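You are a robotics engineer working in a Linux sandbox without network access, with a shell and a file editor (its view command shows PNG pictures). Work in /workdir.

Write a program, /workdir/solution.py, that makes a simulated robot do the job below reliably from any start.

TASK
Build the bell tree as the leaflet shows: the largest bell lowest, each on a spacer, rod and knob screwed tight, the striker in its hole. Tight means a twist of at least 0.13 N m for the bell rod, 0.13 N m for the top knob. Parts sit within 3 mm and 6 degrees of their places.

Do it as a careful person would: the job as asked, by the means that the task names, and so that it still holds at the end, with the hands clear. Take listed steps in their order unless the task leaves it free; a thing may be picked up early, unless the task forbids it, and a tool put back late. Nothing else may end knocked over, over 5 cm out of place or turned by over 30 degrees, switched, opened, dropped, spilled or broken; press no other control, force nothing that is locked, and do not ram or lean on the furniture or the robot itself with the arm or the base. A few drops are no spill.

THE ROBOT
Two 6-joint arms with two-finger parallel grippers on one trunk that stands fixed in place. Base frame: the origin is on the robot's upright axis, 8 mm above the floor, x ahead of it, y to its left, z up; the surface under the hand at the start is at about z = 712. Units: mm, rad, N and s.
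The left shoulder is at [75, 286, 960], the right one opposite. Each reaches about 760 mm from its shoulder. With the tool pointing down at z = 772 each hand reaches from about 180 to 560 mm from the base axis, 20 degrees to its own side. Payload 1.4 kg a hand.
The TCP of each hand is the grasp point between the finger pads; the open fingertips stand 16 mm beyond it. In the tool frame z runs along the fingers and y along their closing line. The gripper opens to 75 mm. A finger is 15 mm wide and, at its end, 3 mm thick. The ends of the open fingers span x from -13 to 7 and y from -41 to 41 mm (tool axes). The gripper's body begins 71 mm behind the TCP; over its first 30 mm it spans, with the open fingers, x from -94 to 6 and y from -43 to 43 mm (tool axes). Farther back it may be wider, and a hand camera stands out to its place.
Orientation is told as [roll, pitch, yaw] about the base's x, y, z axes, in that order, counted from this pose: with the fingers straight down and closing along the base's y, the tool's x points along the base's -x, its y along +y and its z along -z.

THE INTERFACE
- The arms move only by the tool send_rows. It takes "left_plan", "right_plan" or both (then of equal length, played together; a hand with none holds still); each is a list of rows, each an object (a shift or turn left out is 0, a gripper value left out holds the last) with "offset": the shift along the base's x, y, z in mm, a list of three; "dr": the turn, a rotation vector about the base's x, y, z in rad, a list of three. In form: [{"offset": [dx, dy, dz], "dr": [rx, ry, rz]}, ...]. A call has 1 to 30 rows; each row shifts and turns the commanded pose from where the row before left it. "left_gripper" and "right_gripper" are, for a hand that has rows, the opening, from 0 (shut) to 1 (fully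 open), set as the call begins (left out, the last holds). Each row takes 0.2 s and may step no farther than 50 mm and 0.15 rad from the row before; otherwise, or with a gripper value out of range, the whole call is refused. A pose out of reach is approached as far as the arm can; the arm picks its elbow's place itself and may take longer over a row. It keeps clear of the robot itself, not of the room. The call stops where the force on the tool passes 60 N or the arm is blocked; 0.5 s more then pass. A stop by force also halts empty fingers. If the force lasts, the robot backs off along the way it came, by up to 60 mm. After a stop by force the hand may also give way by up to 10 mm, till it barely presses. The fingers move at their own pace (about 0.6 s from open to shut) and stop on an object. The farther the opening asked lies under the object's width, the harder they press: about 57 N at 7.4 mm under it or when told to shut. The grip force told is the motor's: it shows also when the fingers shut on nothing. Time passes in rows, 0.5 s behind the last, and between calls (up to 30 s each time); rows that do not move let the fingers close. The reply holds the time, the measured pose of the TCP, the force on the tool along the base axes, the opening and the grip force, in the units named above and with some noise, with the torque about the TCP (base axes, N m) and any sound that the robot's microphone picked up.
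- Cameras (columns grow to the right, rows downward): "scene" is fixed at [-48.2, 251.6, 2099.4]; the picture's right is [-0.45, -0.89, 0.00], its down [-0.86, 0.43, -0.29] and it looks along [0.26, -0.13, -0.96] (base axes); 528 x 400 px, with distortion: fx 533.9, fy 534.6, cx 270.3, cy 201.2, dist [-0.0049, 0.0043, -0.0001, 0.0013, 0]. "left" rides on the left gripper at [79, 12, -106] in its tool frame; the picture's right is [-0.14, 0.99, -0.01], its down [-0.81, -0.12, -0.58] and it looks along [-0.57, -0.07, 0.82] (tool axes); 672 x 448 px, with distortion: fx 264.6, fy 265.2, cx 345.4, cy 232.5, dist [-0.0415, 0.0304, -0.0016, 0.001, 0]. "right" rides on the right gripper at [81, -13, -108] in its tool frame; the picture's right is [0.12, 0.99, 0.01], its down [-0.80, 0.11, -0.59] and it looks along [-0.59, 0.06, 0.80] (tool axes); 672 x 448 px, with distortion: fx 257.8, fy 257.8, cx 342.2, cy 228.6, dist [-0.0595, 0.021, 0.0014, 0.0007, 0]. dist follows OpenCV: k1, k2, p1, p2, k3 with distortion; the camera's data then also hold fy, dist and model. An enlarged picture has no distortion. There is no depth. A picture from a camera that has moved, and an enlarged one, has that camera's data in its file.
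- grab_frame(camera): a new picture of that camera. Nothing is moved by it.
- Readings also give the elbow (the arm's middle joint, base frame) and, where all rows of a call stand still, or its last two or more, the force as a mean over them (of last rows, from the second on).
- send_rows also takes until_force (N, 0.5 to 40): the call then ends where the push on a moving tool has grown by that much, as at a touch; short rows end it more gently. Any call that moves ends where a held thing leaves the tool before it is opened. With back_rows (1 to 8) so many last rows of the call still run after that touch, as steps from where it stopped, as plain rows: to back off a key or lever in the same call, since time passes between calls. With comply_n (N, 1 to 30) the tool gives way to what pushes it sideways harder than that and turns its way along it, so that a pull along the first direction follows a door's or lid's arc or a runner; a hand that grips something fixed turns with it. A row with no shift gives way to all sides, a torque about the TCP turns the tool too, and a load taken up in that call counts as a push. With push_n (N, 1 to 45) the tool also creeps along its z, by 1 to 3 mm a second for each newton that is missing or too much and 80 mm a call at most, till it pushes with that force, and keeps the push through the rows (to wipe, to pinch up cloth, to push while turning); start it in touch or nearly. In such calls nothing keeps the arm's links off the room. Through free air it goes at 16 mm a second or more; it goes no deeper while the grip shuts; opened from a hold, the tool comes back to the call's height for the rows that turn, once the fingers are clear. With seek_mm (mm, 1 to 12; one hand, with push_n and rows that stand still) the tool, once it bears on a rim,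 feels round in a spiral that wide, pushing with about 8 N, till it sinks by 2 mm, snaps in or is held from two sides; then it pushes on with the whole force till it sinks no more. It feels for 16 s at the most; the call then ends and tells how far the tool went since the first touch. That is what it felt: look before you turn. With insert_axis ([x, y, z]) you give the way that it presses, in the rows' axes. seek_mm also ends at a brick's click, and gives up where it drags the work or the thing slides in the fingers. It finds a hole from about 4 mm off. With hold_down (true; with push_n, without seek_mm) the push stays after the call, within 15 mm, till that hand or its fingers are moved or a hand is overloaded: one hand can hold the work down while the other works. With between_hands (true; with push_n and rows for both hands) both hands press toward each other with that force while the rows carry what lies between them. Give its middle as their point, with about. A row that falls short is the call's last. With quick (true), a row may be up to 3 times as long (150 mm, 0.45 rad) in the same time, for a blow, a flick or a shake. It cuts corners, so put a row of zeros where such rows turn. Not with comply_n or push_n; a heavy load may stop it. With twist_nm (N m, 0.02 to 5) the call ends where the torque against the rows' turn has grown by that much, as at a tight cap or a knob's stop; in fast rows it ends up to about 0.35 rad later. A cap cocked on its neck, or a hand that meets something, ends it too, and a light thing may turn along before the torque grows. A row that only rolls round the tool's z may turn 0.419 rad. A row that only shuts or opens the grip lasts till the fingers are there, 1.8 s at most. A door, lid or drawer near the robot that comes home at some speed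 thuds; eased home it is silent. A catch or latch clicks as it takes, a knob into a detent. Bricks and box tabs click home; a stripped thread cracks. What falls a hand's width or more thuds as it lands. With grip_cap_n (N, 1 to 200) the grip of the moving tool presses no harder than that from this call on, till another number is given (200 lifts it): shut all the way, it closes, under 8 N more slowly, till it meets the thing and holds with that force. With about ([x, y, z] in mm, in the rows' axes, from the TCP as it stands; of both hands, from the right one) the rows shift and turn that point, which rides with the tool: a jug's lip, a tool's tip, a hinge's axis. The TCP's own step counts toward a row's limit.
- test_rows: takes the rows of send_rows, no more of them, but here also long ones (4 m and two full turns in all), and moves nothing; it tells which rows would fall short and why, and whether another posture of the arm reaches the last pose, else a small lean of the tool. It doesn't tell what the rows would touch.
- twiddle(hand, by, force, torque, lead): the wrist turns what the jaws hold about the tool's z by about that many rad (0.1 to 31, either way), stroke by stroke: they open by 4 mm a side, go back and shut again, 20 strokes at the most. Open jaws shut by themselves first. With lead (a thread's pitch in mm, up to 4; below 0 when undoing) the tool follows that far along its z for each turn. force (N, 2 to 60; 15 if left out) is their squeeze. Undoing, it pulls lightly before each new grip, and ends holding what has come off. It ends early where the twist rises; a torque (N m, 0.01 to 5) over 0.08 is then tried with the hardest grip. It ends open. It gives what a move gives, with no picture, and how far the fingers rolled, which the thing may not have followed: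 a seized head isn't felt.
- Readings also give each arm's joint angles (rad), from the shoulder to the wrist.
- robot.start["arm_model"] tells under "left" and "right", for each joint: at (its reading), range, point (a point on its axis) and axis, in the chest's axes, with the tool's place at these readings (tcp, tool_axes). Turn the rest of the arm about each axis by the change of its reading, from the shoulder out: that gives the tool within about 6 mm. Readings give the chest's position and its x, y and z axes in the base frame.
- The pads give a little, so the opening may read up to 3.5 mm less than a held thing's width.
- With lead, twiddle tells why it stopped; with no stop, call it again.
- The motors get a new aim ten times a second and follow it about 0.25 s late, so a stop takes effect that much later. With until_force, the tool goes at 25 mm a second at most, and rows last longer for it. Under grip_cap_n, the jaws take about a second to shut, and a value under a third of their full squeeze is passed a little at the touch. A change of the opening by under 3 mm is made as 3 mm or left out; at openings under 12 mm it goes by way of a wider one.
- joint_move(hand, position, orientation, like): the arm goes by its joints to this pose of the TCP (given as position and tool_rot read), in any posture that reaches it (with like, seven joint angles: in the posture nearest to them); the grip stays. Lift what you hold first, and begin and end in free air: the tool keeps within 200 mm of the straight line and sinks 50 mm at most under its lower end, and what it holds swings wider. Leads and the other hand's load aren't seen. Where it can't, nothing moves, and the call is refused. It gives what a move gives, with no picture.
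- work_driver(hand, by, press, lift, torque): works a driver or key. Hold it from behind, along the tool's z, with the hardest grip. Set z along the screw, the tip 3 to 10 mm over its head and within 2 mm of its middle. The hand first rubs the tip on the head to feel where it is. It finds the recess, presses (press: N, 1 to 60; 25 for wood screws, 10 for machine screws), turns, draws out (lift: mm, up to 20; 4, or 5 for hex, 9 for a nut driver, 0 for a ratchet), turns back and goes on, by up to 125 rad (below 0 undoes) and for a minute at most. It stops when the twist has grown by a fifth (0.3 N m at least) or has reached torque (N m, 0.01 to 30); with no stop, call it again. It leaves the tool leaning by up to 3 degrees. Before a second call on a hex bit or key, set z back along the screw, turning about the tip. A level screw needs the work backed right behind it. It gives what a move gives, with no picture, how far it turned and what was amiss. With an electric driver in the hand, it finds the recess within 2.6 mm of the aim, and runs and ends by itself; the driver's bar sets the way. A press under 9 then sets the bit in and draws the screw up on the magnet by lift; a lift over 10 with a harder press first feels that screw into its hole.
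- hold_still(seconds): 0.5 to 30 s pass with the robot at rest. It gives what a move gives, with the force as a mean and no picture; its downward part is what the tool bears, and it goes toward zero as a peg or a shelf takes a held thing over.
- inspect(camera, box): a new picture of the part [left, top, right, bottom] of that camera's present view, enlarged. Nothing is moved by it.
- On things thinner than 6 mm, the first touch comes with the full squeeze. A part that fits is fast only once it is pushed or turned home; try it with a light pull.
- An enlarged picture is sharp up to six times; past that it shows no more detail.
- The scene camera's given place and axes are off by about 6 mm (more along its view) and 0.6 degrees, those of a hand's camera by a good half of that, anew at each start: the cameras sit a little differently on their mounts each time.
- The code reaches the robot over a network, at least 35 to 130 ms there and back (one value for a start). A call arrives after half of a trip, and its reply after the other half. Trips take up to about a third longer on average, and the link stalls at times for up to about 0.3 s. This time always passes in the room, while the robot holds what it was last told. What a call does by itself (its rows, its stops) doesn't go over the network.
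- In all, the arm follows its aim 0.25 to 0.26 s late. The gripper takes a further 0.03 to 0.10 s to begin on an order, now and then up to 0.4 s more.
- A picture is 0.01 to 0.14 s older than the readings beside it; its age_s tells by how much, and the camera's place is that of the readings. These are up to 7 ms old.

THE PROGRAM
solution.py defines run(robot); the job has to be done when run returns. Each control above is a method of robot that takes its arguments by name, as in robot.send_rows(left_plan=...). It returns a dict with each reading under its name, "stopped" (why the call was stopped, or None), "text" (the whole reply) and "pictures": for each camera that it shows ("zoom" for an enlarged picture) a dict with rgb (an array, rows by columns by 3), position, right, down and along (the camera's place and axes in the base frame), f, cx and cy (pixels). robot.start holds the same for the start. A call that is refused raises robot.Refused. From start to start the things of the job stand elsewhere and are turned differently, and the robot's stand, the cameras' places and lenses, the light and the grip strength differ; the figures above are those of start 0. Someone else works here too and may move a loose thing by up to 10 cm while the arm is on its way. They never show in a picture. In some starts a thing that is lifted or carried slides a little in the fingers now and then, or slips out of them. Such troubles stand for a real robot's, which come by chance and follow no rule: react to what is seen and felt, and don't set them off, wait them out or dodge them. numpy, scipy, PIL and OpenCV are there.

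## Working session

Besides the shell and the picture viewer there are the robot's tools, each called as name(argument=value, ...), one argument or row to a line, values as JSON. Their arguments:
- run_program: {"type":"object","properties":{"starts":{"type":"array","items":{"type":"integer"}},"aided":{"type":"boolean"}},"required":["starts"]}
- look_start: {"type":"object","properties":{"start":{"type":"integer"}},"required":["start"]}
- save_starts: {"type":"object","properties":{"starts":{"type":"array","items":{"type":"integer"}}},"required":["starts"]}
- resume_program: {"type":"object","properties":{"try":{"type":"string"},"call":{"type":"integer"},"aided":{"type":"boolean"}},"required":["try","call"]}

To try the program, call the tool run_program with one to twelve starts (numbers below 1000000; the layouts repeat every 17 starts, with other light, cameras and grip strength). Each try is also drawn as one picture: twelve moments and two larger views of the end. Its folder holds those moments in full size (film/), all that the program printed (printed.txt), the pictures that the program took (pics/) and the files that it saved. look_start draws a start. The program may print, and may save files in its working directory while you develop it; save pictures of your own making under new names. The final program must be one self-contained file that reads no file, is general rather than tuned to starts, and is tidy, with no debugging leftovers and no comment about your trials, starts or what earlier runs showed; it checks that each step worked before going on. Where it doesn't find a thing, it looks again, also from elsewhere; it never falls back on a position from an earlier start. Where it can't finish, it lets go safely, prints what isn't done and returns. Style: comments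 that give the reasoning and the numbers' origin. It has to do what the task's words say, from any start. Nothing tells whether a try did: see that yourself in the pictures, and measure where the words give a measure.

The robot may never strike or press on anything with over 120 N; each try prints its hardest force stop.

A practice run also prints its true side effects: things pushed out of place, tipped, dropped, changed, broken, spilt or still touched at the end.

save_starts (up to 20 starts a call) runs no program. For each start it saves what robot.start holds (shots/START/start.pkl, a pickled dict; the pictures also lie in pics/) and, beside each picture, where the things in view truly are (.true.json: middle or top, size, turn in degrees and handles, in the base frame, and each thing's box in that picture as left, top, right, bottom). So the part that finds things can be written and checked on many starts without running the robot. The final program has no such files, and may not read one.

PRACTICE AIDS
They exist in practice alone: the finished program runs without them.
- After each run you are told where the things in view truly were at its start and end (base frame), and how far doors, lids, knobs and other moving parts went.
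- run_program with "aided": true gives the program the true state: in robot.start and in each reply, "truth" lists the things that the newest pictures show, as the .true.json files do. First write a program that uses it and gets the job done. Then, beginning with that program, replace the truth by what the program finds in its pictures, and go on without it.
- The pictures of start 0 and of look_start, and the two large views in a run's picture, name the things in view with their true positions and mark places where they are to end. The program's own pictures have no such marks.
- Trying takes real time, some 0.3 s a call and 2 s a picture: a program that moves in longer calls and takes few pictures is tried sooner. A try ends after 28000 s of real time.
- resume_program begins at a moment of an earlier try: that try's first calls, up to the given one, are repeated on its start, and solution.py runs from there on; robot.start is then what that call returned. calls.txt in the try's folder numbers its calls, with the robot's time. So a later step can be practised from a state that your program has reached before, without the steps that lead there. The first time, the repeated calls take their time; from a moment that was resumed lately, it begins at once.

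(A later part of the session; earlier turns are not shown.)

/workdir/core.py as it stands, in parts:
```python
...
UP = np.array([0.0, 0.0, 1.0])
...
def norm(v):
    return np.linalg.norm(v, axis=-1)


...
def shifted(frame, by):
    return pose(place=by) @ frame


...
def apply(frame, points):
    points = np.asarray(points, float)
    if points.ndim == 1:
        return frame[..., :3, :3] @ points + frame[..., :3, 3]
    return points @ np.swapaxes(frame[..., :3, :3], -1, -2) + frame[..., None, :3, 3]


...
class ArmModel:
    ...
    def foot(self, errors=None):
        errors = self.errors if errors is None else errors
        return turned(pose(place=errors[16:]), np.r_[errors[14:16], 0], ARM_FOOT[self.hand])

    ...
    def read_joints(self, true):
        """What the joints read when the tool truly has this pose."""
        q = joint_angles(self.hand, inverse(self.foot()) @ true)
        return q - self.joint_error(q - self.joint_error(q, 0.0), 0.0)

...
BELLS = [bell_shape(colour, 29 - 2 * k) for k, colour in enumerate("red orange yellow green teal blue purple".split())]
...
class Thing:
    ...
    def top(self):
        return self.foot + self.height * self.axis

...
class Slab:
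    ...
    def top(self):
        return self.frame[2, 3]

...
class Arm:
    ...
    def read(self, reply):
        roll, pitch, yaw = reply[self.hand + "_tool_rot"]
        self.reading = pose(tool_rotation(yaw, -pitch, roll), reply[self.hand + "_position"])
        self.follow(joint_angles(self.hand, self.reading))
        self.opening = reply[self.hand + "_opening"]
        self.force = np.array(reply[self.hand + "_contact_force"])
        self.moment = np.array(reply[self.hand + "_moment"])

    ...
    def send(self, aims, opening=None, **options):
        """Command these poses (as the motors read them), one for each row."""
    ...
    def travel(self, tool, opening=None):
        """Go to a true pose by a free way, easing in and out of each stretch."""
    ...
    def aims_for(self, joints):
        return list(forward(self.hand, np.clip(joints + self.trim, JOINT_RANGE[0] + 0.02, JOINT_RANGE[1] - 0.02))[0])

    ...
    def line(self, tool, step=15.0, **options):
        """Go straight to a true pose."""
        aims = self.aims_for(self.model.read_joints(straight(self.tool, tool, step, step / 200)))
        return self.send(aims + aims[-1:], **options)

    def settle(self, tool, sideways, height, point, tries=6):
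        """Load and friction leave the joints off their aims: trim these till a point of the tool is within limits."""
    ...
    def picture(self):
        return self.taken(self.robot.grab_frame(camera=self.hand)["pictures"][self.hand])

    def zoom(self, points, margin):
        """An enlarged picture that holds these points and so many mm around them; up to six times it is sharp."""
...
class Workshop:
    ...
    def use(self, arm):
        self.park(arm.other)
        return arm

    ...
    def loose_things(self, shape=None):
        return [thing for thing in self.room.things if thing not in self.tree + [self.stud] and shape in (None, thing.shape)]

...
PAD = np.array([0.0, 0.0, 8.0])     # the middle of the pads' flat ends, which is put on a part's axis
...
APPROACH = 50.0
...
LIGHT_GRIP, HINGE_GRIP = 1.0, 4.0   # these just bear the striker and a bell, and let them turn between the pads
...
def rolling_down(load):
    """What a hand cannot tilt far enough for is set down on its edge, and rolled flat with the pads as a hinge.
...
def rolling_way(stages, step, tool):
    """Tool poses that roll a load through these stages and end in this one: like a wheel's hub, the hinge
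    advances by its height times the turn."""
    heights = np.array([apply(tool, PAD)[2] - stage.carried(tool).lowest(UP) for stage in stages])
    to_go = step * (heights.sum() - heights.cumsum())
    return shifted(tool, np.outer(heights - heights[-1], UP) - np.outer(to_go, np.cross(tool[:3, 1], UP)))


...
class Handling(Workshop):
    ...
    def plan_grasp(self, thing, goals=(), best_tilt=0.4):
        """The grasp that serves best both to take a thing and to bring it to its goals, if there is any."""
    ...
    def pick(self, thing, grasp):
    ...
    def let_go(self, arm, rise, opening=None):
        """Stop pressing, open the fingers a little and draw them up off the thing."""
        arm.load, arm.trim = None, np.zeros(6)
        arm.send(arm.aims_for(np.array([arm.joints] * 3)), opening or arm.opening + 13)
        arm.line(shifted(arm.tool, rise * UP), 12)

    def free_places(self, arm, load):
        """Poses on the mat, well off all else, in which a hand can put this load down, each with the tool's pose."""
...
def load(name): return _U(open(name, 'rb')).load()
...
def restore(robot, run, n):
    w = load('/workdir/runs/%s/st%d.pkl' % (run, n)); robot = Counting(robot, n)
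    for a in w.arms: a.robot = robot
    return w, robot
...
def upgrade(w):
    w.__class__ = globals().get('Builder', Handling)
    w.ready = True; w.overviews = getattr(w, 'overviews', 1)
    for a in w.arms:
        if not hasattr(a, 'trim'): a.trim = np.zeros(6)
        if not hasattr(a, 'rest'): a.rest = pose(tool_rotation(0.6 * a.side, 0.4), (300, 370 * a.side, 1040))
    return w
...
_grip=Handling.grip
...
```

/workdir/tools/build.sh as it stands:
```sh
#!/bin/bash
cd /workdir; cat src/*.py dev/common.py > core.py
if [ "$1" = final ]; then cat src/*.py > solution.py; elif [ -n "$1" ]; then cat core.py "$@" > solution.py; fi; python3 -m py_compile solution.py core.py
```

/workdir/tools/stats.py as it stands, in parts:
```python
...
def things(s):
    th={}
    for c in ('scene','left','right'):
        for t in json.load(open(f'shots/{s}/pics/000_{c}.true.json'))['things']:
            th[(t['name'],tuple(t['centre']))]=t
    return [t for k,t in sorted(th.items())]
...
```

```bash
cd /workdir && ls; ls -d tries/* runs/* 2>/dev/null | tail -5; cat dev/common.py; cat dev/res.py; cat dev/full.py; cat tools/sum.sh
```

```text
__pycache__
core.py
dev
lib0.py
my
pics
runs
shots
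solution.py
src
start0
tools
runs/048_start118
runs/049_start110
runs/049_start113
runs/049_start117
runs/050_start110


import pickle, time, copy
np.set_printoptions(precision=2, suppress=True, linewidth=200)
def _getstate(self): return {k: v for k, v in self.__dict__.items() if k not in ('tones', 'robot', 'reply')}
View.__getstate__ = Arm.__getstate__ = _getstate
_CL = [View, Arm, ArmModel, Slab, Room, Thing, Workshop] + ([globals()[n] for n in ('Handling','Builder') if n in globals()])
def _shapes(): return {v.name: v for v in list(globals().values()) + BELLS if isinstance(v, Shape)}
class _P(pickle.Pickler):
    def persistent_id(self, o):
        if isinstance(o, Shape): return 's' + o.name
        if isinstance(o, type) and o in _CL: return 'c' + o.__name__
class _U(pickle.Unpickler):
    def persistent_load(self, i): return _shapes()[i[1:]] if i[0] == 's' else globals()[i[1:]]
def dump(o, name):
    with open(name, 'wb') as f: _P(f).dump(o)
def load(name): return _U(open(name, 'rb')).load()
class Counting:
    """counts calls so that a state dump can be matched with a resume point"""
    def __init__(s, robot, n=0): s.r, s.n, s.start, s.Refused, s.t0 = robot, n, robot.start, robot.Refused, time.time()
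    def __getattr__(s, name):
        def f(**k):
            s.n += 1; r = getattr(s.r, name)(**k)
            x = [l for l in r['text'].split('\n') if not l.startswith(('left_', 'right_', 'chest', 'time_s', 'truth', 'hardest', 'stops so', 'right joints', 'left joints', 'head pan'))]
            if x and name not in ('inspect', 'grab_frame'): print('   #%d' % s.n, ' | '.join(x)[:260])
            if 'truth' in r: s.truth = r['truth']
            return r
        return f
def keep(w):
    n = w.arms[0].robot.n; dump(w, 'st%d.pkl' % n); print('== state', n, 't %.0f' % (time.time() - w.arms[0].robot.t0))
def restore(robot, run, n):
    w = load('/workdir/runs/%s/st%d.pkl' % (run, n)); robot = Counting(robot, n)
    for a in w.arms: a.robot = robot
    return w, robot
def show(t, z=0): return '%s %.2f %s %.1f' % (t.shape.name[:6], t.match, (t.foot - UP * z).round(1).tolist(), np.degrees(angle(t.axis, UP)))
def upgrade(w):
    w.__class__ = globals().get('Builder', Handling)
    w.ready = True; w.overviews = getattr(w, 'overviews', 1)
    for a in w.arms:
        if not hasattr(a, 'trim'): a.trim = np.zeros(6)
        if not hasattr(a, 'rest'): a.rest = pose(tool_rotation(0.6 * a.side, 0.4), (300, 370 * a.side, 1040))
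    return w
def find(w, shape): return [t for t in w.room.things if t.shape is shape]
def draw(v,*ths,others=(),gamma=.7):
    im=np.ascontiguousarray((255*(v.rgb/255.)**gamma).astype('u1')[...,::-1])
    for t in ths:
        for u in v.project(t.edges(v,[o for o in others if o is not t])[0]): cv2.circle(im,tuple(np.int32(np.round(u*8))),8,(255,0,255),-1,cv2.LINE_AA,3)
    return im
_k=[0]
_bf=best_fit
def best_fit(thing, views, reach, lean, pivot, others=()):
    f=_bf(thing, views, reach, lean, pivot, others)
    if _k[0] >= 0:
        _k[0]+=1; im=draw(views[0],f,others=others); cv2.putText(im,'%s %.2f'%(f.shape.name,f.match),(5,40),0,.7,(0,255,255),2); cv2.imwrite('fit%03d.jpg'%_k[0],im)
    return f
def _wrap(cls, name, after):
    f = getattr(cls, name)
    def g(self, *a, **k):
        r = f(self, *a, **k); after(r, self, *a, **k); return r
    g.__name__ = name; setattr(cls, name, g)
def _n(w): return '#%d' % w.arms[0].robot.n if hasattr(w.arms[0], 'robot') else ''
_grip=Handling.grip
def _g(w, thing, r, *a):
    print(_n(w), 'grip', show(thing), r.arm.hand, 'merit %.1f tilt %.0f' % (r.merit, np.degrees(angle(r.rotation[:, 2], -r.way.axis))), 'open %.0f' % r.opening); return _grip(w, thing, r, *a)
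Handling.grip=_g
_wrap(Handling, 'put_down', lambda r, w, arm, *a: print(_n(w), 'put', show(w.room.things[-1])))
_wrap(Workshop, 'find_slender', lambda r, w, t: print(_n(w), 'striker', r, show(t), 'f%d' % _k[0]))
_wrap(Builder, 'stand_up', lambda r, w, arm, s: print(_n(w), 'stood', show(s), 'f%d' % _k[0]))
_wrap(Builder, 'run_down', lambda r, w, *a: print(' ->', r))
_wrap(Handling, 'look_at', lambda r, w, arm, thing: (not r or thing.match < .7) and print('  look', r, show(thing), 'f%d' % _k[0]))
_wrap(Handling, 'pick', lambda arm, *a: print('  held %.1f' % (arm.opening - arm.load.width()), arm.load.foot))
def _fit(r, w, thing, views, *a, **k): w._last = getattr(w, '_last', [])[-3:] + [(r, thing)]
_wrap(Workshop, 'fit', _fit)
_wrap(Handling, 'sight_gap', lambda r, w, arm, cam, *a: print('   ', cam.hand[0], ' '.join('%.2f' % t.match for t, _ in w._last[-2:]), r and r[0].round(1), '%.1f' % np.degrees(angle(w._last[-2][0].axis, UP)), end='' if cam is not arm else ' f%d\n' % _k[0]))
_wrap(Handling, 'align', lambda r, w, arm, target, mouth, *a: print('   aligned', apply(arm.tool, arm.load.at(mouth)) - r, 'top', r - target.top))
_wrap(Handling, 'wiggle', lambda r, w, arm, tool, point, sway: print('   wiggle', sway, apply(arm.tool, point) - apply(tool, point)))
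_wrap(Handling, 'insert', lambda r, w, arm, target, mouth, *a: print('   in', apply(arm.tool, arm.load.at(mouth)) - r))
_wrap(Builder, 'stroke', lambda r, w, arm, tool, c, a, b, o, **k: a > b and print(' %.2f%s' % (r, '/%.1f' % (a - b) if a - b < 1.5 else ''), end=''))
_wrap(Builder, 'is_there', lambda r, w, thing, *a, **k: print('   seated', r, '%.2f' % w._last[-1][0].match, w._last[-1][0].foot - thing.foot, '%.1f' % np.degrees(angle(w._last[-1][0].axis, UP)), 'f%d' % _k[0]))
_wrap(Builder,'leans',lambda r,w,arm,s,l: print(' %s%.1f'%('=' if l==UPRIGHT else '',np.degrees(angle(s.axis,UP))),end=''))
def run(robot):
    w,robot=restore(robot,RUN,N); upgrade(w)
    try:
        before(w)
        for _,s in w.steps()[len(w.tree)+1:]:
            w.attempt(s,4); keep(w)
        w.empty_hands()
    except Exception:
        import traceback; print(traceback.format_exc())
    print(' '*2500)
_run=run
_wrap(Builder,'attempt',lambda r,w,*a,**k: keep(w))
_wrap(Builder,'get_ready',lambda r,w: print('scale %.3f'%w.scale,[show(t) for t in w.room.things],len(w.room.unknown)))
def run(robot):
    try: _run(Counting(robot))
    except Exception:
        import traceback; print(traceback.format_exc())
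    finally: print(' '*2500)
#!/bin/bash
cd /workdir; date
for d in runs/$1_start*; do echo "== $d"; grep "== state" $d/printed.txt | sed -n '1p;2p;16,20p' | tr '\n' ' '; echo; echo "wiggles $(grep -c wiggle $d/printed.txt) aligns $(grep -c aligned $d/printed.txt) None $(grep -c None $d/printed.txt)"; grep -n "Trying\|Giving\|built\|cleared\|Error\|striker [TF]\|stood\| put \|^   #\|-> \|look False\|seated False" $d/printed.txt | grep -v "thud" | cut -c1-190; done
```

```bash
cd /workdir && cat src/f_arm.py; sed -n 1,140p src/d_shape.py
```

```text
# ----------------------------------------------------------- the arms' moves

def finger_balls():
    """Balls (x, y from the pad, z, radius) that fill a finger, small and close together toward its tip."""
    levels, backs, thicknesses = np.array(FINGER_SECTIONS[::-1], float).T
    balls = []
    for z in (14.4, 10, 5, -1, -8, -17, -27, -38, -49, -61):
        back, r = np.interp(z, levels, backs), np.interp(z, levels, thicknesses) / 2
        count = int(np.ceil((FINGER_FRONT - back) / (1.5 * r + 3))) + (z > 12)
        balls += [(x, r, z, r) for x in np.linspace(FINGER_FRONT - r, back + r, count)]
    return np.array(balls)


FINGER_BALLS = finger_balls()
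BODY_BALLS = np.array([(x, y, -70, 14) for x in np.linspace(-82, -6, 5) for y in np.linspace(-36, 36, 5)]
                      + [(-46, 0, z, 36) for z in range(-100, -190, -22)] + [(-82, 0, -92, 18)])
CAMERA_BALLS = box_corners((-4.5, 4.5), (-4.5, 4.5), (-13, -6))     # a cube of 22 mm, in the camera's axes
STALK_BALLS, CAMERA_BALL_RADIUS, LINK_RADIUS = 8, 9.0, 45.0
JOINT_LEVER = np.array([450, 450, 380, 240, 180, 110])      # mm that the hand's far corners move for a radian
JOINT_STIFFNESS = np.array([80, 80, 80, 10, 10, 10])        # N m for a radian, from the joints' lag under known loads
FREE_WAY = 14.0             # room kept on the way: the soft joints trail and sag by up to a centimetre
# The robot stops a hand that, by its readings, comes this near to the beam or to the axis of its own upper arm.
# These figures, and the beam's size as the robot reckons it, are from test_rows.
BEAM_GUARD, ARM_GUARD = 10.0, 40.0
GUARDED_BEAM = Slab.spanning((-100, 162), (-425, 425), (797, 845))
ROW_SHIFT, ROW_TURN = 45.0, 0.14    # a little under the limits of a row
FULL_OPENING = 75.0


def tool_rotation(yaw, tilt, roll=0.0):
    """Fingers down, then tilted away from the camera's side (which lowers the camera), then turned about z."""
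    angles = np.stack(np.broadcast_arrays(roll, -np.asarray(tilt), yaw), -1)
    matrices = Rotation.from_euler("xyz", angles.reshape(-1, 3)).as_matrix()
    return matrices.reshape(angles.shape[:-1] + (3, 3)) * [-1, 1, -1]


class Arm:
    """One arm, moved and read in true poses."""

    def __init__(self, robot, hand, room):
        self.robot, self.hand, self.room = robot, hand, room
        self.side = 1 if hand == "left" else -1
        self.model = ArmModel(hand, robot.start)
        self.lens = robot.start["pictures"][hand]
        self.random = np.random.default_rng(0)
        self.other = self.load = None       # the other arm; the held thing, in tool axes
        self.rest = pose(tool_rotation(0.6 * self.side, 0.4), (300, 370 * self.side, 1040))
        self.joints, self.play = np.zeros(6), 0.0
        self.trim = np.zeros(6)             # by how much the joints' aims lead, to make up for load and friction
        self.read(robot.start)
        self.aim = self.reading

    def read(self, reply):
        roll, pitch, yaw = reply[self.hand + "_tool_rot"]
        self.reading = pose(tool_rotation(yaw, -pitch, roll), reply[self.hand + "_position"])
        self.follow(joint_angles(self.hand, self.reading))
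        self.opening = reply[self.hand + "_opening"]
        self.force = np.array(reply[self.hand + "_contact_force"])
        self.moment = np.array(reply[self.hand + "_moment"])

    def follow(self, joints):
        self.play = np.clip(self.play + (joints[0] - self.joints[0]) / SWING_PLAY, -1, 1)
        self.joints = joints

    @property
    def tool(self):
        return self.model.true_pose(self.joints, self.play)

    def send(self, aims, opening=None, **options):
        """Command these poses (as the motors read them), one for each row."""
        if opening is not None:
            options[self.hand + "_gripper"] = float(np.clip(opening / FULL_OPENING, 0, 1))
        steps = [step for before, aim in zip([self.aim] + aims, aims) for step in straight(before, aim, ROW_SHIFT, ROW_TURN)]
        for first in range(0, len(steps), 30):
            some = steps[first:first + 30]
            rows = [{"offset": (step[:3, 3] - before[:3, 3]).tolist(), "dr": turn_vector(step[:3, :3] @ before[:3, :3].T).tolist()}
                    for before, step in zip([self.aim] + some, some)]
            reply = self.robot.send_rows(**{self.hand + "_plan": rows}, **options)
            self.read(reply)
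            short = [line for line in reply["text"].splitlines() if "out of reach" in line or "commanded pose" in line]
            # After a call that is cut short, the next rows count from where the hand has got to.
            self.aim = self.reading if reply["stopped"] or short else some[-1]
            if self.load is not None and self.opening < self.load.width() - 4.5:
                name, self.load, self.trim = self.load.shape.name, None, np.zeros(6)
                raise Trouble(f"the {name} has slipped out of the fingers")
            if reply["stopped"] or short:
                raise (Trouble if reply["stopped"] else OutOfReach)(f"the {self.hand} arm stopped: {reply['stopped'] or short[0]}")

    def balls(self, joints, opening, load=None, as_read=False):
        """Middles [pose, ball, 3] and radii of balls that fill the arm, its camera and its load."""
        tool, points, axes = forward(self.hand, joints if as_read else joints + self.model.joint_error(joints, 0.0))
        camera = apply(self.model.mount(), CAMERA_BALLS)
        rows = [(*middle, CAMERA_BALL_RADIUS) for middle in (*camera, *np.linspace(camera.mean(0), (-13, 0, -120), STALK_BALLS))]
        rows += [FINGER_BALLS * [1, side, 1, 1] + [0, side * opening / 2, 0, 0] for side in (-1, 1)] + [BODY_BALLS]
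        if load is not None:
            rows += [np.linspace((*load.at(7), 7), (*load.at(load.height - 7), 7), int(load.height / 10)),
                     [(*load.at(10), load.radius + 1)]]
        rows = np.vstack(rows)
        links = np.concatenate([np.linspace(points[:, 2], points[:, 3], 7, axis=1),      # forearm; the wrist's motor
                                np.linspace(points[:, 3], points[:, 4], 3, axis=1) - 62 * axes[:, 4, None]], 1)
        middles = np.concatenate([apply(tool, rows[:, :3]), links], 1)
        return middles if as_read else apply(self.model.foot(), middles), np.r_[rows[:, 3], [LINK_RADIUS] * links.shape[1]]

    def bulk(self, joints=None):
        """Middles of balls of 60 mm radius that hold the whole arm, for the other one to keep off."""
        tool, points, axes = forward(self.hand, self.joints if joints is None else joints)
        hand = apply(tool, [(-15, 0, -30), (-50, 0, -65), (-44, 0, -115), (45, 0, -105)])
        return np.vstack([hand, points[4], points[4] - 50 * axes[4], np.linspace(points[1], points[2], 6),
                          np.linspace(points[2], points[3], 6)])

    def gaps(self, joints, opening, load, other, ignore=()):
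        """Each ball's distance from the room and the rest of the robot, and the balls' radii."""
        joints = np.atleast_2d(joints)
        middles, radii = self.balls(joints, opening, load)
        flat = middles.reshape(-1, 3)
        gaps = np.minimum(self.room.distance(flat, ignore), cdist(flat, other).min(1) - 60).reshape(len(middles), -1)
        as_read, points = self.balls(joints, opening, load, as_read=True)[0], forward(self.hand, joints)[1]
        offsets, upper_arm = as_read - points[:, 1, None], unit(points[:, 2] - points[:, 1])[:, None]
        aside = norm(offsets - upper_arm * np.clip(np.sum(offsets * upper_arm, -1, keepdims=True), -10, UPPER_ARM))
        gaps = np.minimum(gaps, np.where(radii < LINK_RADIUS, aside - ARM_GUARD, np.inf))
        return np.minimum(gaps, GUARDED_BEAM.distance(as_read) - BEAM_GUARD) - radii, radii

    def clearance(self, joints):
        """For each row of joint angles, the least distance between the arm with its load and anything else."""
        return self.gaps(joints, self.opening, self.load, self.other.bulk())[0].min(1)

    def elbow_room(self, joints, opening, ignore):
        """The like for slow work at a thing, with the other arm at rest. Room counts in full at the fingertips,
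        which the camera guides, and less at the thick parts far from them."""
        gaps, radii = self.gaps(joints, opening, None, self.other.bulk(self.other.model.read_joints(self.other.rest)), ignore)
        return (gaps / np.interp(radii, (2, 10), (1, 2.5))).min(1)

    def way_to(self, goal, detour=0):
        """Corners of a free way through joint space: two trees grow toward each other, then corners are cut."""
        ends = np.array([self.joints, goal])
        room_at_ends = self.clearance(ends) - 2

        def free_part(start, end):
            way = np.linspace(start, end, int(norm((end - start) * JOINT_LEVER) / 14) + 2)
            # Near an end that is in a tight spot, where the arm goes slowly, less room has to do.
            margin = np.minimum(FREE_WAY, (room_at_ends + 0.1 * cdist(way * JOINT_LEVER, ends * JOINT_LEVER)).min(1))
            good = (self.clearance(way) >= margin) & (self.wrist_reach(way) > 60)
            return way[:max(1, len(way) if good.all() else good.argmin() - 1)]

        trees = [[[self.joints]], [[goal]]]
        for attempt in range(detour, 400):
            spread = min(attempt, 15) * 15 / JOINT_LEVER
            via = self.joints + self.random.random() * (goal - self.joints) + spread * self.random.normal(size=6)
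            via = np.clip(via, JOINT_RANGE[0] + 0.03, JOINT_RANGE[1] - 0.03) if attempt else via
            for tree in trees:
                branch = min(tree, key=lambda b: norm((b[-1] - via) * JOINT_LEVER))
                tree.append(branch + [free_part(branch[-1], via)[-1]])
            if np.allclose(trees[0][-1][-1], trees[1][-1][-1]):
                corners, way = trees[0][-1] + trees[1][-1][-2::-1], [0]
                while way[-1] < len(corners) - 1:
                    way.append(next((k for k in range(len(corners) - 1, way[-1] + 1, -1)
                                     if np.allclose(free_part(corners[way[-1]], corners[k])[-1], corners[k])), way[-1] + 1))
                return [corners[k] for k in way]
        raise OutOfReach(f"the {self.hand} arm finds no free way")

    def wrist_reach(self, joints):
        """How far the wrist is out from the swing axis; close to it a pose no longer tells the swing."""
        _, points, axes = forward(self.hand, joints)
        return np.sum((points[..., 4, :] - points[..., 0, :]) * np.cross(axes[..., 1, :], UP), -1)

    def reachable(self, tools):
        """Joint angles for true tool poses, and the room that these leave to the ends of their ranges."""
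        joints = self.model.read_joints(tools)
        straight_elbow = joint_angles(self.hand, inverse(self.model.foot()) @ tools)[..., 2] < ELBOW_CRANK + 0.01
        return joints, np.where(straight_elbow | (self.wrist_reach(joints) < 90), -1, joint_room(joints))

    def travel(self, tool, opening=None):
        """Go to a true pose by a free way, easing in and out of each stretch."""
        goal = self.model.read_joints(tool)
        self.opening = max(self.opening, opening or 0)
        if self.load is None:
            self.trim = np.zeros(6)
        for attempt in range(4):
            corners, aims = self.way_to(goal, detour=3 * attempt), []
            for start, end in zip(corners, corners[1:]):
                count = int(norm((end - start) * np.maximum(JOINT_LEVER, 260)) / 30) + 2
                share = (1 - np.cos(np.linspace(0, np.pi, count + 1)[1:, None])) / 2
                aims += self.aims_for(start + share * (end - start))
                self.follow(start)
            try:
                return self.send(aims + aims[-1:], opening)
            except OutOfReach:      # the arm keeps clear of the robot by itself, which the planned way didn't know of
                if attempt == 3:
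                    raise

    def aims_for(self, joints):
        return list(forward(self.hand, np.clip(joints + self.trim, JOINT_RANGE[0] + 0.02, JOINT_RANGE[1] - 0.02))[0])

    def lead(self, joints, point, force, moment=np.zeros(3)):
        """The joints are springs: by this much their aims lead where a point of the tool exerts a force and a moment."""
        tool, points, axes = forward(self.hand, joints)
        levers = np.cross(axes, apply(tool, point)[..., None, :] - points) / 1000
        return (np.sum(levers * np.asarray(force)[..., None, :], -1) + axes @ moment) / JOINT_STIFFNESS

    def line(self, tool, step=15.0, **options):
        """Go straight to a true pose."""
        aims = self.aims_for(self.model.read_joints(straight(self.tool, tool, step, step / 200)))
        return self.send(aims + aims[-1:], **options)

    def settle(self, tool, sideways, height, point, tries=6):
        """Load and friction leave the joints off their aims: trim these till a point of the tool is within limits."""
        goal = self.model.read_joints(tool)
        for _ in range(tries):
            miss = apply(tool, point) - apply(self.tool, point)
            missing = goal - self.model.read_joints(self.tool)
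            if norm(miss[:2]) < sideways and abs(miss[2]) < height and np.abs(missing).max() < 0.015:
                return True
            self.trim = np.clip(self.trim + 0.7 * missing, -0.07, 0.07)
            self.send(self.aims_for(np.array([goal, goal])))
        return False

    def set_opening(self, opening, **options):
        self.send([self.aim] * 4, opening, **options)

    # The hand's camera.

    def outlook(self, tool=None):
        """The geometry of a picture taken now, or from this tool pose, without taking it."""
        view = View(self.lens)
        view.tool, view.opening = self.tool if tool is None else tool, self.opening
        view.frame = view.tool @ self.model.mount()
        return view

    def taken(self, picture):
        view = View(picture)
        self.follow(joint_angles(self.hand, view.frame @ inverse(self.model.told_mount)))
        self.model.register(view, self.play)
        view.opening = self.opening
        return view

    def picture(self):
        return self.taken(self.robot.grab_frame(camera=self.hand)["pictures"][self.hand])

    def zoom(self, points, margin):
        """An enlarged picture that holds these points and so many mm around them; up to six times it is sharp."""
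        view, points = self.outlook(), np.atleast_2d(points)
        around = view.project(points[:, None] + margin * np.vstack([np.eye(3), -np.eye(3), unit(box_corners(*[(-1, 1)] * 3))]))
        low, high = np.clip(around.min((0, 1)), 0, view.size), np.clip(around.max((0, 1)), 0, view.size)
        size = view.size * np.clip(((high - low) / view.size).max(), 1 / 6, 1)
        corner = np.clip((low + high - size) / 2, 0, view.size - size)
        box = np.r_[corner, corner + size].tolist()
        return self.taken(self.robot.inspect(camera=self.hand, box=box)["pictures"]["zoom"])

    def distance(self, points):
        """Below 0 in the gripper, so that it can stand among the things that hide others from the other camera."""
        local = (points - self.tool[:3, 3]) @ self.tool[:3, :3]
        return np.where(within_gripper(local, self.opening) | within_gripper(local - [0, 0, 2], self.opening + 2), -1, 1)

    def sees(self, points, margin, tool=None):
        """Whether points and so many mm around them are in the picture, and not behind a hand or a thing."""
        view, points = self.outlook(tool), np.atleast_2d(points)
        around = (points[:, None] + margin * np.vstack([np.eye(3), -np.eye(3)])).reshape(-1, 3)
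        near_hand = view.place + unit(around - view.place)[:, None] * np.arange(40, 170, 2.5)[:, None]
        sights = np.linspace(view.place, points + 35 * unit(view.place - points), 60).reshape(-1, 3)
        middles, radii = self.other.balls(self.other.joints[None], self.other.opening)
        return bool(view.inside(view.project(around)).all() and view.local(points)[:, 2].min() > 60
                    and not within_gripper((near_hand - view.tool[:3, 3]) @ view.tool[:3, :3], self.opening).any()
                    and self.room.distance(sights, self.room.unknown).min() > 3 and (cdist(sights, middles[0]) - radii).min() > margin)

    def viewpoint(self, points, slopes, distances, wanted):
        """A free tool pose, near the present one, from which the camera sees these points. slopes is the range of
        the angle to the upright; wanted tells of directions toward the camera which of them will do."""
        count, view, middle = 3000, self.outlook(), np.atleast_2d(points).mean(0)
        slope, around = self.random.uniform(*slopes, count), self.random.uniform(0, 2 * np.pi, count)
        toward = np.column_stack([np.sin(slope) * np.cos(around), np.sin(slope) * np.sin(around), np.cos(slope)])
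        sight = view.rays([view.size * [0.5, 0.24]])[0] @ view.tool[:3, :3]     # amid the part that no finger hides
        rotations = (turn(toward * self.random.uniform(-np.pi, np.pi, (count, 1)))
                     @ turn(unit(np.cross(toward, sight)) * angle(sight, -toward)[:, None]))
        eyes = middle + toward * self.random.uniform(*distances, (count, 1))
        tools = pose(rotations, eyes - rotations @ self.model.mount()[:3, 3])
        joints, room = self.reachable(tools)
        good = (room > 0.08) & wanted(toward)
        order = np.nonzero(good)[0][np.argsort(norm((joints[good] - self.joints) * JOINT_LEVER))]
        for some in np.array_split(order, len(order) // 20 + 1) if len(order) else ():
            for k in some[self.clearance(joints[some]) > FREE_WAY + 4]:
                if self.sees(points, 16, tools[k]):
                    return tools[k]
        return None


# --------------------------------------------------------- the parts' shapes
# All parts are turned parts. Their outlines were measured in enlarged pictures; a whole set is some percent
# larger or smaller, and that scale is measured anew.

CRISP, THREAD, VAGUE = 0.05, 0.12, 0.4      # how far an edge strays from its circle; vague are fluted and rounded ones
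PLAIN, UNSEEN = 0.0, -1.0                   # a corner that shows only as an outline, and one that never shows


class Shape:
    """Rows of radius, height and kind of edge, running outward along the foot, up the side and in along the top."""

    RIM, STEP = 12.0, 0.1       # margin and cell of the table of distances

    def __init__(self, name, *outline):
        rows = np.array(outline, float)
        self.name, self.outline, self.roughness = name, rows[:, :2], rows[:, 2]
        self.radius, self.height = self.outline.max(0)
        mirrored = np.where(self.outline[:, :1] > 0, self.outline, self.outline - [self.RIM, 0])
        solid = np.zeros(np.int32((self.outline.max(0)[::-1] + 2 * self.RIM) / self.STEP), np.uint8)
        cv2.fillPoly(solid, [np.int32(np.round((mirrored + self.RIM) / self.STEP))], 1)
        self.distances = self.STEP * (cv2.distanceTransform(1 - solid, cv2.DIST_L2, 5)
                                      - cv2.distanceTransform(solid, cv2.DIST_L2, 5))

    def distance(self, radius, height):
        row, column = (height + self.RIM) / self.STEP + 0.5, (radius + self.RIM) / self.STEP + 0.5
        i, j = np.clip(row, 0, len(self.distances) - 1), np.minimum(column, self.distances.shape[1] - 1)
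        return self.distances[i.astype(int), j.astype(int)] + self.STEP * np.hypot(row - i, column - j)

    def edges(self, eye_radius, eye_height):
        """Rows of point, tangent and roughness for the creases and outlines seen from an eye on the x side."""
        step = np.roll(self.outline, -1, 0) - self.outline
        normal = unit(step)[:, ::-1] * [1, -1]
        sway = normal[:, 0] * eye_radius + 1e-9
        steady = np.sum(normal * ([0, eye_height] - self.outline), 1)     # a face shows where sway cos + steady > 0
        rows = []
        for k, ((r, h), rough) in enumerate(zip(self.outline, self.roughness)):
            if rough == UNSEEN:
                continue
            around = np.linspace(0, 2 * np.pi, int(18 * np.sqrt(r)), endpoint=False)
            below, above = (sway[i] * np.cos(around) + steady[i] > 0 for i in (k - 1, k))
            rows += [(r * np.cos(a), r * np.sin(a), h, -np.sin(a), np.cos(a), 0, max(rough, CRISP))
                     for a in around[(below | above) if rough else (below != above)]]
            if abs(steady[k]) < abs(sway[k]) and r + step[k, 0] / 2 > 0:
                count = int(np.ceil(norm(step[k]) / 1.5))
                rough = max(CRISP, min(rough, np.roll(self.roughness, -1)[k]))
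                for a in np.array([-1, 1]) * np.arccos(-steady[k] / sway[k]):
                    spread = np.array([[np.cos(a), np.sin(a), 0], UP])
                    rows += [(*(self.outline[k] + share * step[k]) @ spread, *unit(step[k]) @ spread, rough)
                             for share in (np.arange(count) + 0.5) / count]
        return np.array(rows)


def bell_shape(colour, r):
    """Skirt with a coloured band, shoulder, flat top with a coloured ring, chamfered bore."""
    return Shape(colour + " bell", (r - 2, 0, CRISP), (r, 0, CRISP), (r + 0.1, 2.8, CRISP), (r + 0.1, 8.85, CRISP),
                 (r - 2, 13.8, PLAIN), (10.96, 19, CRISP), (8.43, 19, CRISP), (5.62, 19, CRISP), (4.63, 17.8, CRISP),
                 (4.63, 15.7, CRISP), (5.62, 14.5, CRISP), (10, 14.5, PLAIN), (r - 2, 8.5, PLAIN))


BELLS = [bell_shape(colour, 29 - 2 * k) for k, colour in enumerate("red orange yellow green teal blue purple".split())]
SPACER = Shape("spacer", (4.52, 1.03, CRISP), (5.5, 0, CRISP), (7.8, 0, CRISP), (7.8, 19.35, CRISP), (5.5, 19.35, CRISP),
               (4.52, 18.32, CRISP))
KNOB = Shape("knob", (0, 14, PLAIN), (4.2, 14, PLAIN), (4.2, 1.2, CRISP), (5.4, 0, CRISP), (12.8, 0, VAGUE),
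             (12.8, 19.3, VAGUE), (11.04, 22, CRISP), (0, 22, PLAIN))
ROD = Shape("rod", (0, 0, PLAIN), (12.8, 0, VAGUE), (12.8, 19.3, VAGUE), (11.04, 22, CRISP), (3.98, 22, CRISP),
            (3.98, 191, CRISP), (3.93, 199.7, THREAD), (2.97, 201.5, CRISP), (0, 201.5, PLAIN))
STUD = Shape("stud", (0, 0, PLAIN), (3.97, 0, THREAD), (3.97, 8.7, THREAD), (2.97, 10.5, CRISP), (0, 10.5, PLAIN))
STRIKER = Shape("striker", (0, 0, PLAIN), (2.95, 0, CRISP), (2.95, 85, CRISP), (6, 85, CRISP), (7, 86, CRISP),
                (7, 137, CRISP), (5, 140, CRISP), (0, 140, PLAIN))
HOLDER = Shape("striker's holder", (4.5, 0, PLAIN), (12.8, 0, THREAD), (12.8, 21.8, THREAD), (4.5, 21.8, THREAD))
# The wood around the striker's hole, drawn as a flat plate of which only the inner rim shows.
HOLE = Shape("striker's hole", (3.85, 0, UNSEEN), (9, 0, UNSEEN), (9, 1, UNSEEN), (3.85, 1, VAGUE))
PARTS = collections.Counter([*BELLS, *[SPACER] * len(BELLS), KNOB, ROD, HOLDER, STRIKER])


class Thing:
    """A shape somewhere: the middle of its foot and its axis."""

    def __init__(self, shape, foot, axis, scale):
        self.shape, self.foot, self.axis, self.scale = shape, np.array(foot, float), unit(axis), scale
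        self.match = 0.0        # the share of its edges that its last pictures showed
        self.doubt = None       # the covariance of the place found in them

    @property
    def radius(self):
        return self.scale * self.shape.radius

    @property
    def height(self):
        return self.scale * self.shape.height

    @property
    def middle(self):
        return self.foot + self.height / 2 * self.axis

    @property
    def top(self):
        return self.foot + self.height * self.axis

    @property
    def lying(self):
        return abs(self.axis[2]) < 0.6

    @property
    def slender(self):
        return self.shape in (ROD, STRIKER)

    @property
    def upward(self):
        """The way off the face on which it rests."""
        return UP if self.lying else np.sign(self.axis[2]) * self.axis

    def width(self, closing=(0, 1, 0)):
        """Its size between fingers that close along this line; the rod is gripped by its shaft."""
        if abs(self.axis @ closing) > 0.7:
            return self.height
        return 8 * self.scale if self.shape is ROD else 2 * self.radius

    def same_as(self, other):
        return self.shape is other.shape and norm(self.middle - other.middle) < 10

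    def at(self, level):
        return self.foot + level * self.axis

    def upright(self, foot):
        return Thing(self.shape, foot, UP, self.scale)

    def lowest(self, direction):
        along = self.axis @ direction
        return self.foot @ direction + self.scale * (self.shape.outline @ [-np.sqrt(max(1 - along ** 2, 0)), along]).min()

    def carried(self, frame):
        return Thing(self.shape, apply(frame, self.foot), frame[:3, :3] @ self.axis, self.scale)

    def distance(self, points):
        offset = (points - self.foot) / self.scale
        height = offset @ self.axis
        radius = np.sqrt(np.maximum(np.einsum("...i,...i", offset, offset) - height * height, 0))
```

```bash
cd /workdir && head -40 runs/050_start110/printed.txt | cut -c1-220; ls runs/050_start110/*.pkl | head -5; python3 - <<'E'
import json,glob
f=glob.glob('shots/*/pics/*scene*.true.json')[0]
d=json.load(open(f))
print(type(d), [x for x in (d if isinstance(d,list) else d.get('things',[])) if 'bell' in x['name']][:2])
E
```

```text
Trying again: no hand can get at the red bell.
SURVEY ['red be 0.85 [744.7, 433.2, 6.3] 179.9'] [] []
== state 312 t 87
#312 grip red be 0.85 [744.7, 433.2, 737.2] 179.9 left merit 0.5 tilt 125 open 70
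  held -1.5 [-5.97  0.    3.5 ]
#330 put red be 0.00 [379.3, 384.4, 730.9] 0.0
#330 grip red be 0.00 [379.3, 384.4, 730.9] 0.0 left merit 4.7 tilt 45 open 70
  look False red be 0.00 [379.3, 384.4, 730.9] 0.0 f3
Trying again: the red bell is no longer where it was.
SURVEY ['red be 0.88 [347.4, 378.3, 19.0] 179.9'] [] []
== state 403 t 232
#403 grip red be 0.88 [347.4, 378.3, 749.8] 179.9 left merit 3.6 tilt 125 open 70
  held -1.1 [-5.28 -0.    1.78]
#421 put red be 0.00 [408.4, 325.2, 730.9] 0.0
#421 grip red be 0.00 [408.4, 325.2, 730.9] 0.0 left merit 4.7 tilt 45 open 70
  look False red be 0.00 [408.4, 325.2, 730.9] 0.0 f6
Trying again: the red bell is no longer where it was.
SURVEY ['red be 0.88 [353.4, 321.7, 19.1] 179.7'] [] []
== state 493 t 383
#493 grip red be 0.88 [353.4, 321.7, 749.9] 179.7 left merit 3.3 tilt 135 open 70
  held -2.7 [-5.73 -0.    3.24]
#508 put red be 0.00 [509.4, 285.5, 730.9] 0.0
#508 grip red be 0.00 [509.4, 285.5, 730.9] 0.0 left merit 4.7 tilt 50 open 70
  look False red be 0.00 [509.4, 285.5, 730.9] 0.0 f9
FAILED red bell the red bell is no longer where it was
#512 grip orange 0.90 [265.6, 175.4, 731.1] 0.4 left merit 3.2 tilt 50 open 66
  held -1.2 [ 9.04  0.   14.96]
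#529 put orange 0.00 [331.3, 173.0, 730.9] 0.0
SURVEY ['red be 0.88 [495.5, 264.1, 18.0] 179.6'] [] []
== state 597 t 575
#597 grip orange 0.88 [337.0, 175.9, 748.5] 179.7 left merit 3.7 tilt 135 open 66
  held -1.6 [-3.96  0.    2.64]
#614 put orange 0.00 [497.3, 355.8, 730.9] 0.0
#614 grip orange 0.00 [497.3, 355.8, 730.9] 0.0 left merit 5.0 tilt 50 open 66
  look False orange 0.00 [497.3, 355.8, 730.9] 0.0 f14
Trying again: the orange bell is no longer where it was.
SURVEY ['orange 0.91 [492.3, 327.9, 17.9] 179.6'] [] []
== state 685 t 723
#685 grip orange 0.91 [492.3, 327.9, 748.8] 179.6 left merit 3.3 tilt 140 open 66
  held -1.6 [-4.47  0.    2.12]
runs/050_start110/st1076.pkl
runs/050_start110/st1164.pkl
runs/050_start110/st1254.pkl
runs/050_start110/st1370.pkl
runs/050_start110/st1466.pkl
<class 'dict'> [{'name': 'red banded bell', 'centre': [389.0, 445.0, 747.0], 'size': [58.0, 58.0, 19.0], 'yaw': -129.0, 'tilt': 25, 'foot_top_z': [722.0, 773.0], 'box': [141, 177, 157, 195]}, {'name': 'orange banded bell', 'centre': [248.0, 138.0, 750.0], 'size': [54.0, 54.0, 19.0], 'yaw': -137.0, 'tilt': 0, 'foot_top_z': [741.0, 760.0], 'box': [234, 231, 246, 248]}]
```

```bash
cd /workdir && cat > dev/e16.py <<'E'
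def run(robot):
  try:
    w,robot=restore(robot,'050_start110',403); upgrade(w); rod=w.tree[0]; w.second_try=False
    def tr(n): return [(t.get('centre'),t.get('tilt')) for t in robot.truth if n in t['name']][:1]
    t=w.loose_things(BELLS[0])[0]
    for press,lead in ((4,0),(7,15)):
        arm=w.pick(t,w.plan_grasp(t,(),.9))
        stages, step = rolling_down(arm.load)
        place, tool = min(itertools.islice(w.free_places(arm, stages[-1]), 20),key=lambda c:norm(c[0].foot[:2]-[420,230]))
        way = shifted(rolling_way(stages, step, tool), -press * UP)
        back=-lead*np.sign(step)*np.cross(tool[:3,1],UP)
        print('step',step,len(way),[ (apply(x,PAD)-place.foot).round(0).tolist() for x in way[::3]])
        s=shifted(way[0],back)
        w.use(arm).travel(shifted(s, APPROACH * UP))
        arm.line(shifted(s, (8+press) * UP), 8)
        arm.settle(shifted(s, (8+press) * UP), 2, 2, PAD)
        arm.line(s, 3)
        def rep(k,goal):
            v=arm.other.zoom(apply(arm.tool,PAD),45); cv2.imwrite('roll%d_%02d.jpg'%(press,k),v.rgb[...,::-1])
            print(k,tr('red'),'pad miss',apply(arm.tool,PAD)-apply(goal,PAD),'open %.1f'%arm.opening,arm.force)
        rep(0,s)
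        arm.send([arm.aim]*8,0,grip_cap_n=HINGE_GRIP); rep(1,s)
        if lead: arm.line(way[0],3); rep(2,way[0])
        for k in range(0,len(way),4):
            arm.send(arm.aims_for(arm.model.read_joints(way[k:k+4])), 0, grip_cap_n=HINGE_GRIP); rep(k+3,way[k:k+4][-1])
        w.room.things.append(place)
        w.let_go(arm,APPROACH)
        arm.picture(); c,tilt=tr('red')[0]; print('end',c,tilt,place.middle)
        if tilt<90: break
        t=place; t.foot,t.axis=np.r_[c[:2],place.top[2]],-UP
  except Exception:
    import traceback; print('FAILED',traceback.format_exc()[-900:])
E
tools/build.sh dev/e16.py
```

```text
(no output)
```

resume_program(
  try="050_start110",
  call=403,
  aided=true,
)

```text
start 110: the program ran to its end; ended at 884 s after 65 calls; force stops 0; side effects: none; picture: runs/051_start110/film.png
truly, at the start (base frame, mm): wooden spacer middle [410.0, -236.0, 738.0], turned 10.0 degrees; red banded bell middle [441.0, 351.0, 737.0], turned -91.0 degrees; wooden spacer middle [561.0, -127.0, 738.0], turned 161.0 degrees; orange banded bell middle [273.0, 175.0, 737.0], turned 12.0 degrees; wooden spacer middle [583.0, -233.0, 724.0], turned 143.0 degrees; yellow banded bell middle [570.0, 504.0, 731.0], turned 94.0 degrees; wooden spacer middle [295.0, -164.0, 738.0], turned 58.0 degrees; green banded bell middle [283.0, 305.0, 737.0], turned 133.0 degrees; wooden spacer middle [398.0, -193.0, 738.0], turned -82.0 degrees; teal banded bell middle [599.0, 177.0, 723.0], turned 1.0 degrees; wooden spacer middle [317.0, -75.0, 738.0], turned 25.0 degrees; blue banded bell middle [415.0, 484.0, 737.0], turned -44.0 degrees; wooden spacer middle [533.0, -54.0, 738.0], turned -41.0 degrees; purple banded bell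 middle [622.0, 107.0, 723.0], turned 163.0 degrees; bell striker middle [521.0, -233.0, 797.0], turned -91.0 degrees; bell rod middle [521.0, -103.0, 827.0], turned 120.0 degrees
truly, at the end (base frame, mm): wooden spacer middle [410.0, -236.0, 738.0], turned 10.0 degrees; red banded bell middle [458.0, 202.0, 737.0], turned -152.0 degrees; wooden spacer middle [561.0, -127.0, 738.0], turned 161.0 degrees; orange banded bell middle [273.0, 175.0, 737.0], turned 12.0 degrees; wooden spacer middle [583.0, -233.0, 724.0], turned 143.0 degrees; yellow banded bell middle [557.0, 506.0, 731.0], turned -164.0 degrees; wooden spacer middle [295.0, -164.0, 738.0], turned 58.0 degrees; green banded bell middle [283.0, 305.0, 737.0], turned 133.0 degrees; wooden spacer middle [398.0, -193.0, 738.0], turned -82.0 degrees; teal banded bell middle [599.0, 177.0, 723.0], turned 1.0 degrees; wooden spacer middle [317.0, -75.0, 738.0], turned 25.0 degrees; blue banded bell middle [415.0, 484.0, 737.0], turned -44.0 degrees; wooden spacer middle [533.0, -54.0, 738.0], turned -41.0 degrees; purple banded bell middle [622.0, 107.0, 723.0], turned 163.0 degrees; bell striker middle [521.0, -233.0, 797.0], turned -91.0 degrees; bell rod middle [521.0, -103.0, 827.0], turned 120.0 degrees
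#403 grip red be 0.88 [347.4, 378.3, 749.8] 179.9 left merit 3.8 tilt 130 open 70
  look True red be 0.69 [348.1, 378.2, 746.4] 179.7 f2
  held -2.7 [-5.55  0.    2.98]
step 0.09942698401191953 20 [[-45.0, 6.0, 23.0], [-36.0, 5.0, 25.0], [-27.0, 4.0, 26.0], [-18.0, 2.0, 26.0], [-10.0, 1.0, 22.0], [-4.0, 0.0, 16.0], [1.0, -0.0, 9.0]]
0 [([362.0, 230.0, 754.0], 108)] pad miss [ 2.36 -1.31  2.32] open 54.8 [-0.1 -0.1  0.9]
1 [([362.0, 230.0, 754.0], 109)] pad miss [ 2.35 -1.32  2.34] open 55.2 [-2.1  1.   0.7]
3 [([368.0, 229.0, 754.0], 108)] pad miss [-0.91 -1.34  0.74] open 55.2 [-4.5  0.9  0.4]
7 [([381.0, 226.0, 754.0], 108)] pad miss [ 0.59 -2.59 -0.23] open 55.2 [-4.1  0.2 -0.1]
11 [([390.0, 224.0, 754.0], 107)] pad miss [-2.52 -2.68  2.48] open 55.2 [-5.1  1.2  0.9]
15 [([393.0, 224.0, 754.0], 106)] pad miss [-7.55 -2.15  9.89] open 55.2 [-5.5 -0.2  2.1]
19 [([394.0, 224.0, 755.0], 104)] pad miss [-11.9   -1.27  19.29] open 55.2 [-2.5  0.3  5.4]
end [358.0, 223.0, 737.0] 180 [399.13 225.27 740.26]
#433 grip red be 0.00 [358.0, 223.0, 749.6] 180.0 left merit 3.8 tilt 135 open 70
  held -2.3 [-4.67 -0.    2.12]
step 0.09859121003322273 21 [[-33.0, -33.0, 19.0], [-27.0, -27.0, 21.0], [-21.0, -21.0, 23.0], [-14.0, -14.0, 23.0], [-9.0, -9.0, 20.0], [-4.0, -4.0, 15.0], [-0.0, -0.0, 8.0]]
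0 [([431.0, 186.0, 753.0], 113)] pad miss [0.11 0.2  5.16] open 55.2 [-2.2 -0.3  2.5]
1 [([431.0, 186.0, 753.0], 113)] pad miss [0.16 0.18 5.46] open 55.2 [-0.1 -0.6  0.6]
2 [([439.0, 195.0, 753.0], 113)] pad miss [-2.37 -1.56  5.75] open 55.2 [-1.8 -1.1  0.1]
3 [([445.0, 200.0, 753.0], 113)] pad miss [-2.74 -1.19  3.04] open 55.2 [-2.7  0.2 -0.8]
7 [([455.0, 209.0, 753.0], 113)] pad miss [-0.76 -1.73  1.84] open 55.2 [-1.   0.5  0. ]
11 [([462.0, 217.0, 753.0], 113)] pad miss [-1.47 -1.42  3.68] open 55.2 [-2.3  0.7 -0.2]
15 [([465.0, 221.0, 753.0], 112)] pad miss [-4.9  -4.28  9.99] open 55.2 [-3.2 -1.4  2. ]
19 [([466.0, 221.0, 754.0], 110)] pad miss [-8.04 -7.32 18.8 ] open 55.2 [-5.1 -0.6  4.2]
23 [([466.0, 221.0, 753.0], 112)] pad miss [-7.99 -8.08 18.99] open 55.2 [-3.3 -0.5  3.6]
end [458.0, 202.0, 737.0] 180 [468.66 230.33 740.26]
```

```bash
cd /workdir && python3 - <<'E'
s=open('dev/e16.py').read()
s=s.replace("for press,lead in ((4,0),(7,15)):","for press,lead,force in ((9,10,4),(10,10,2),(11,10,1)):")
s=s.replace("        arm=w.pick(t,w.plan_grasp(t,(),.9))\n","        _grip.__defaults__=(force,); arm=w.pick(t,w.plan_grasp(t,(),.9))\n")
s=s.replace("HINGE_GRIP","force").replace("        arm.send([arm.aim]*8,0,grip_cap_n=force); rep(1,s)\n","")
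open('dev/e16.py','w').write(s)
E
tools/build.sh dev/e16.py
```

```text
(no output)
```

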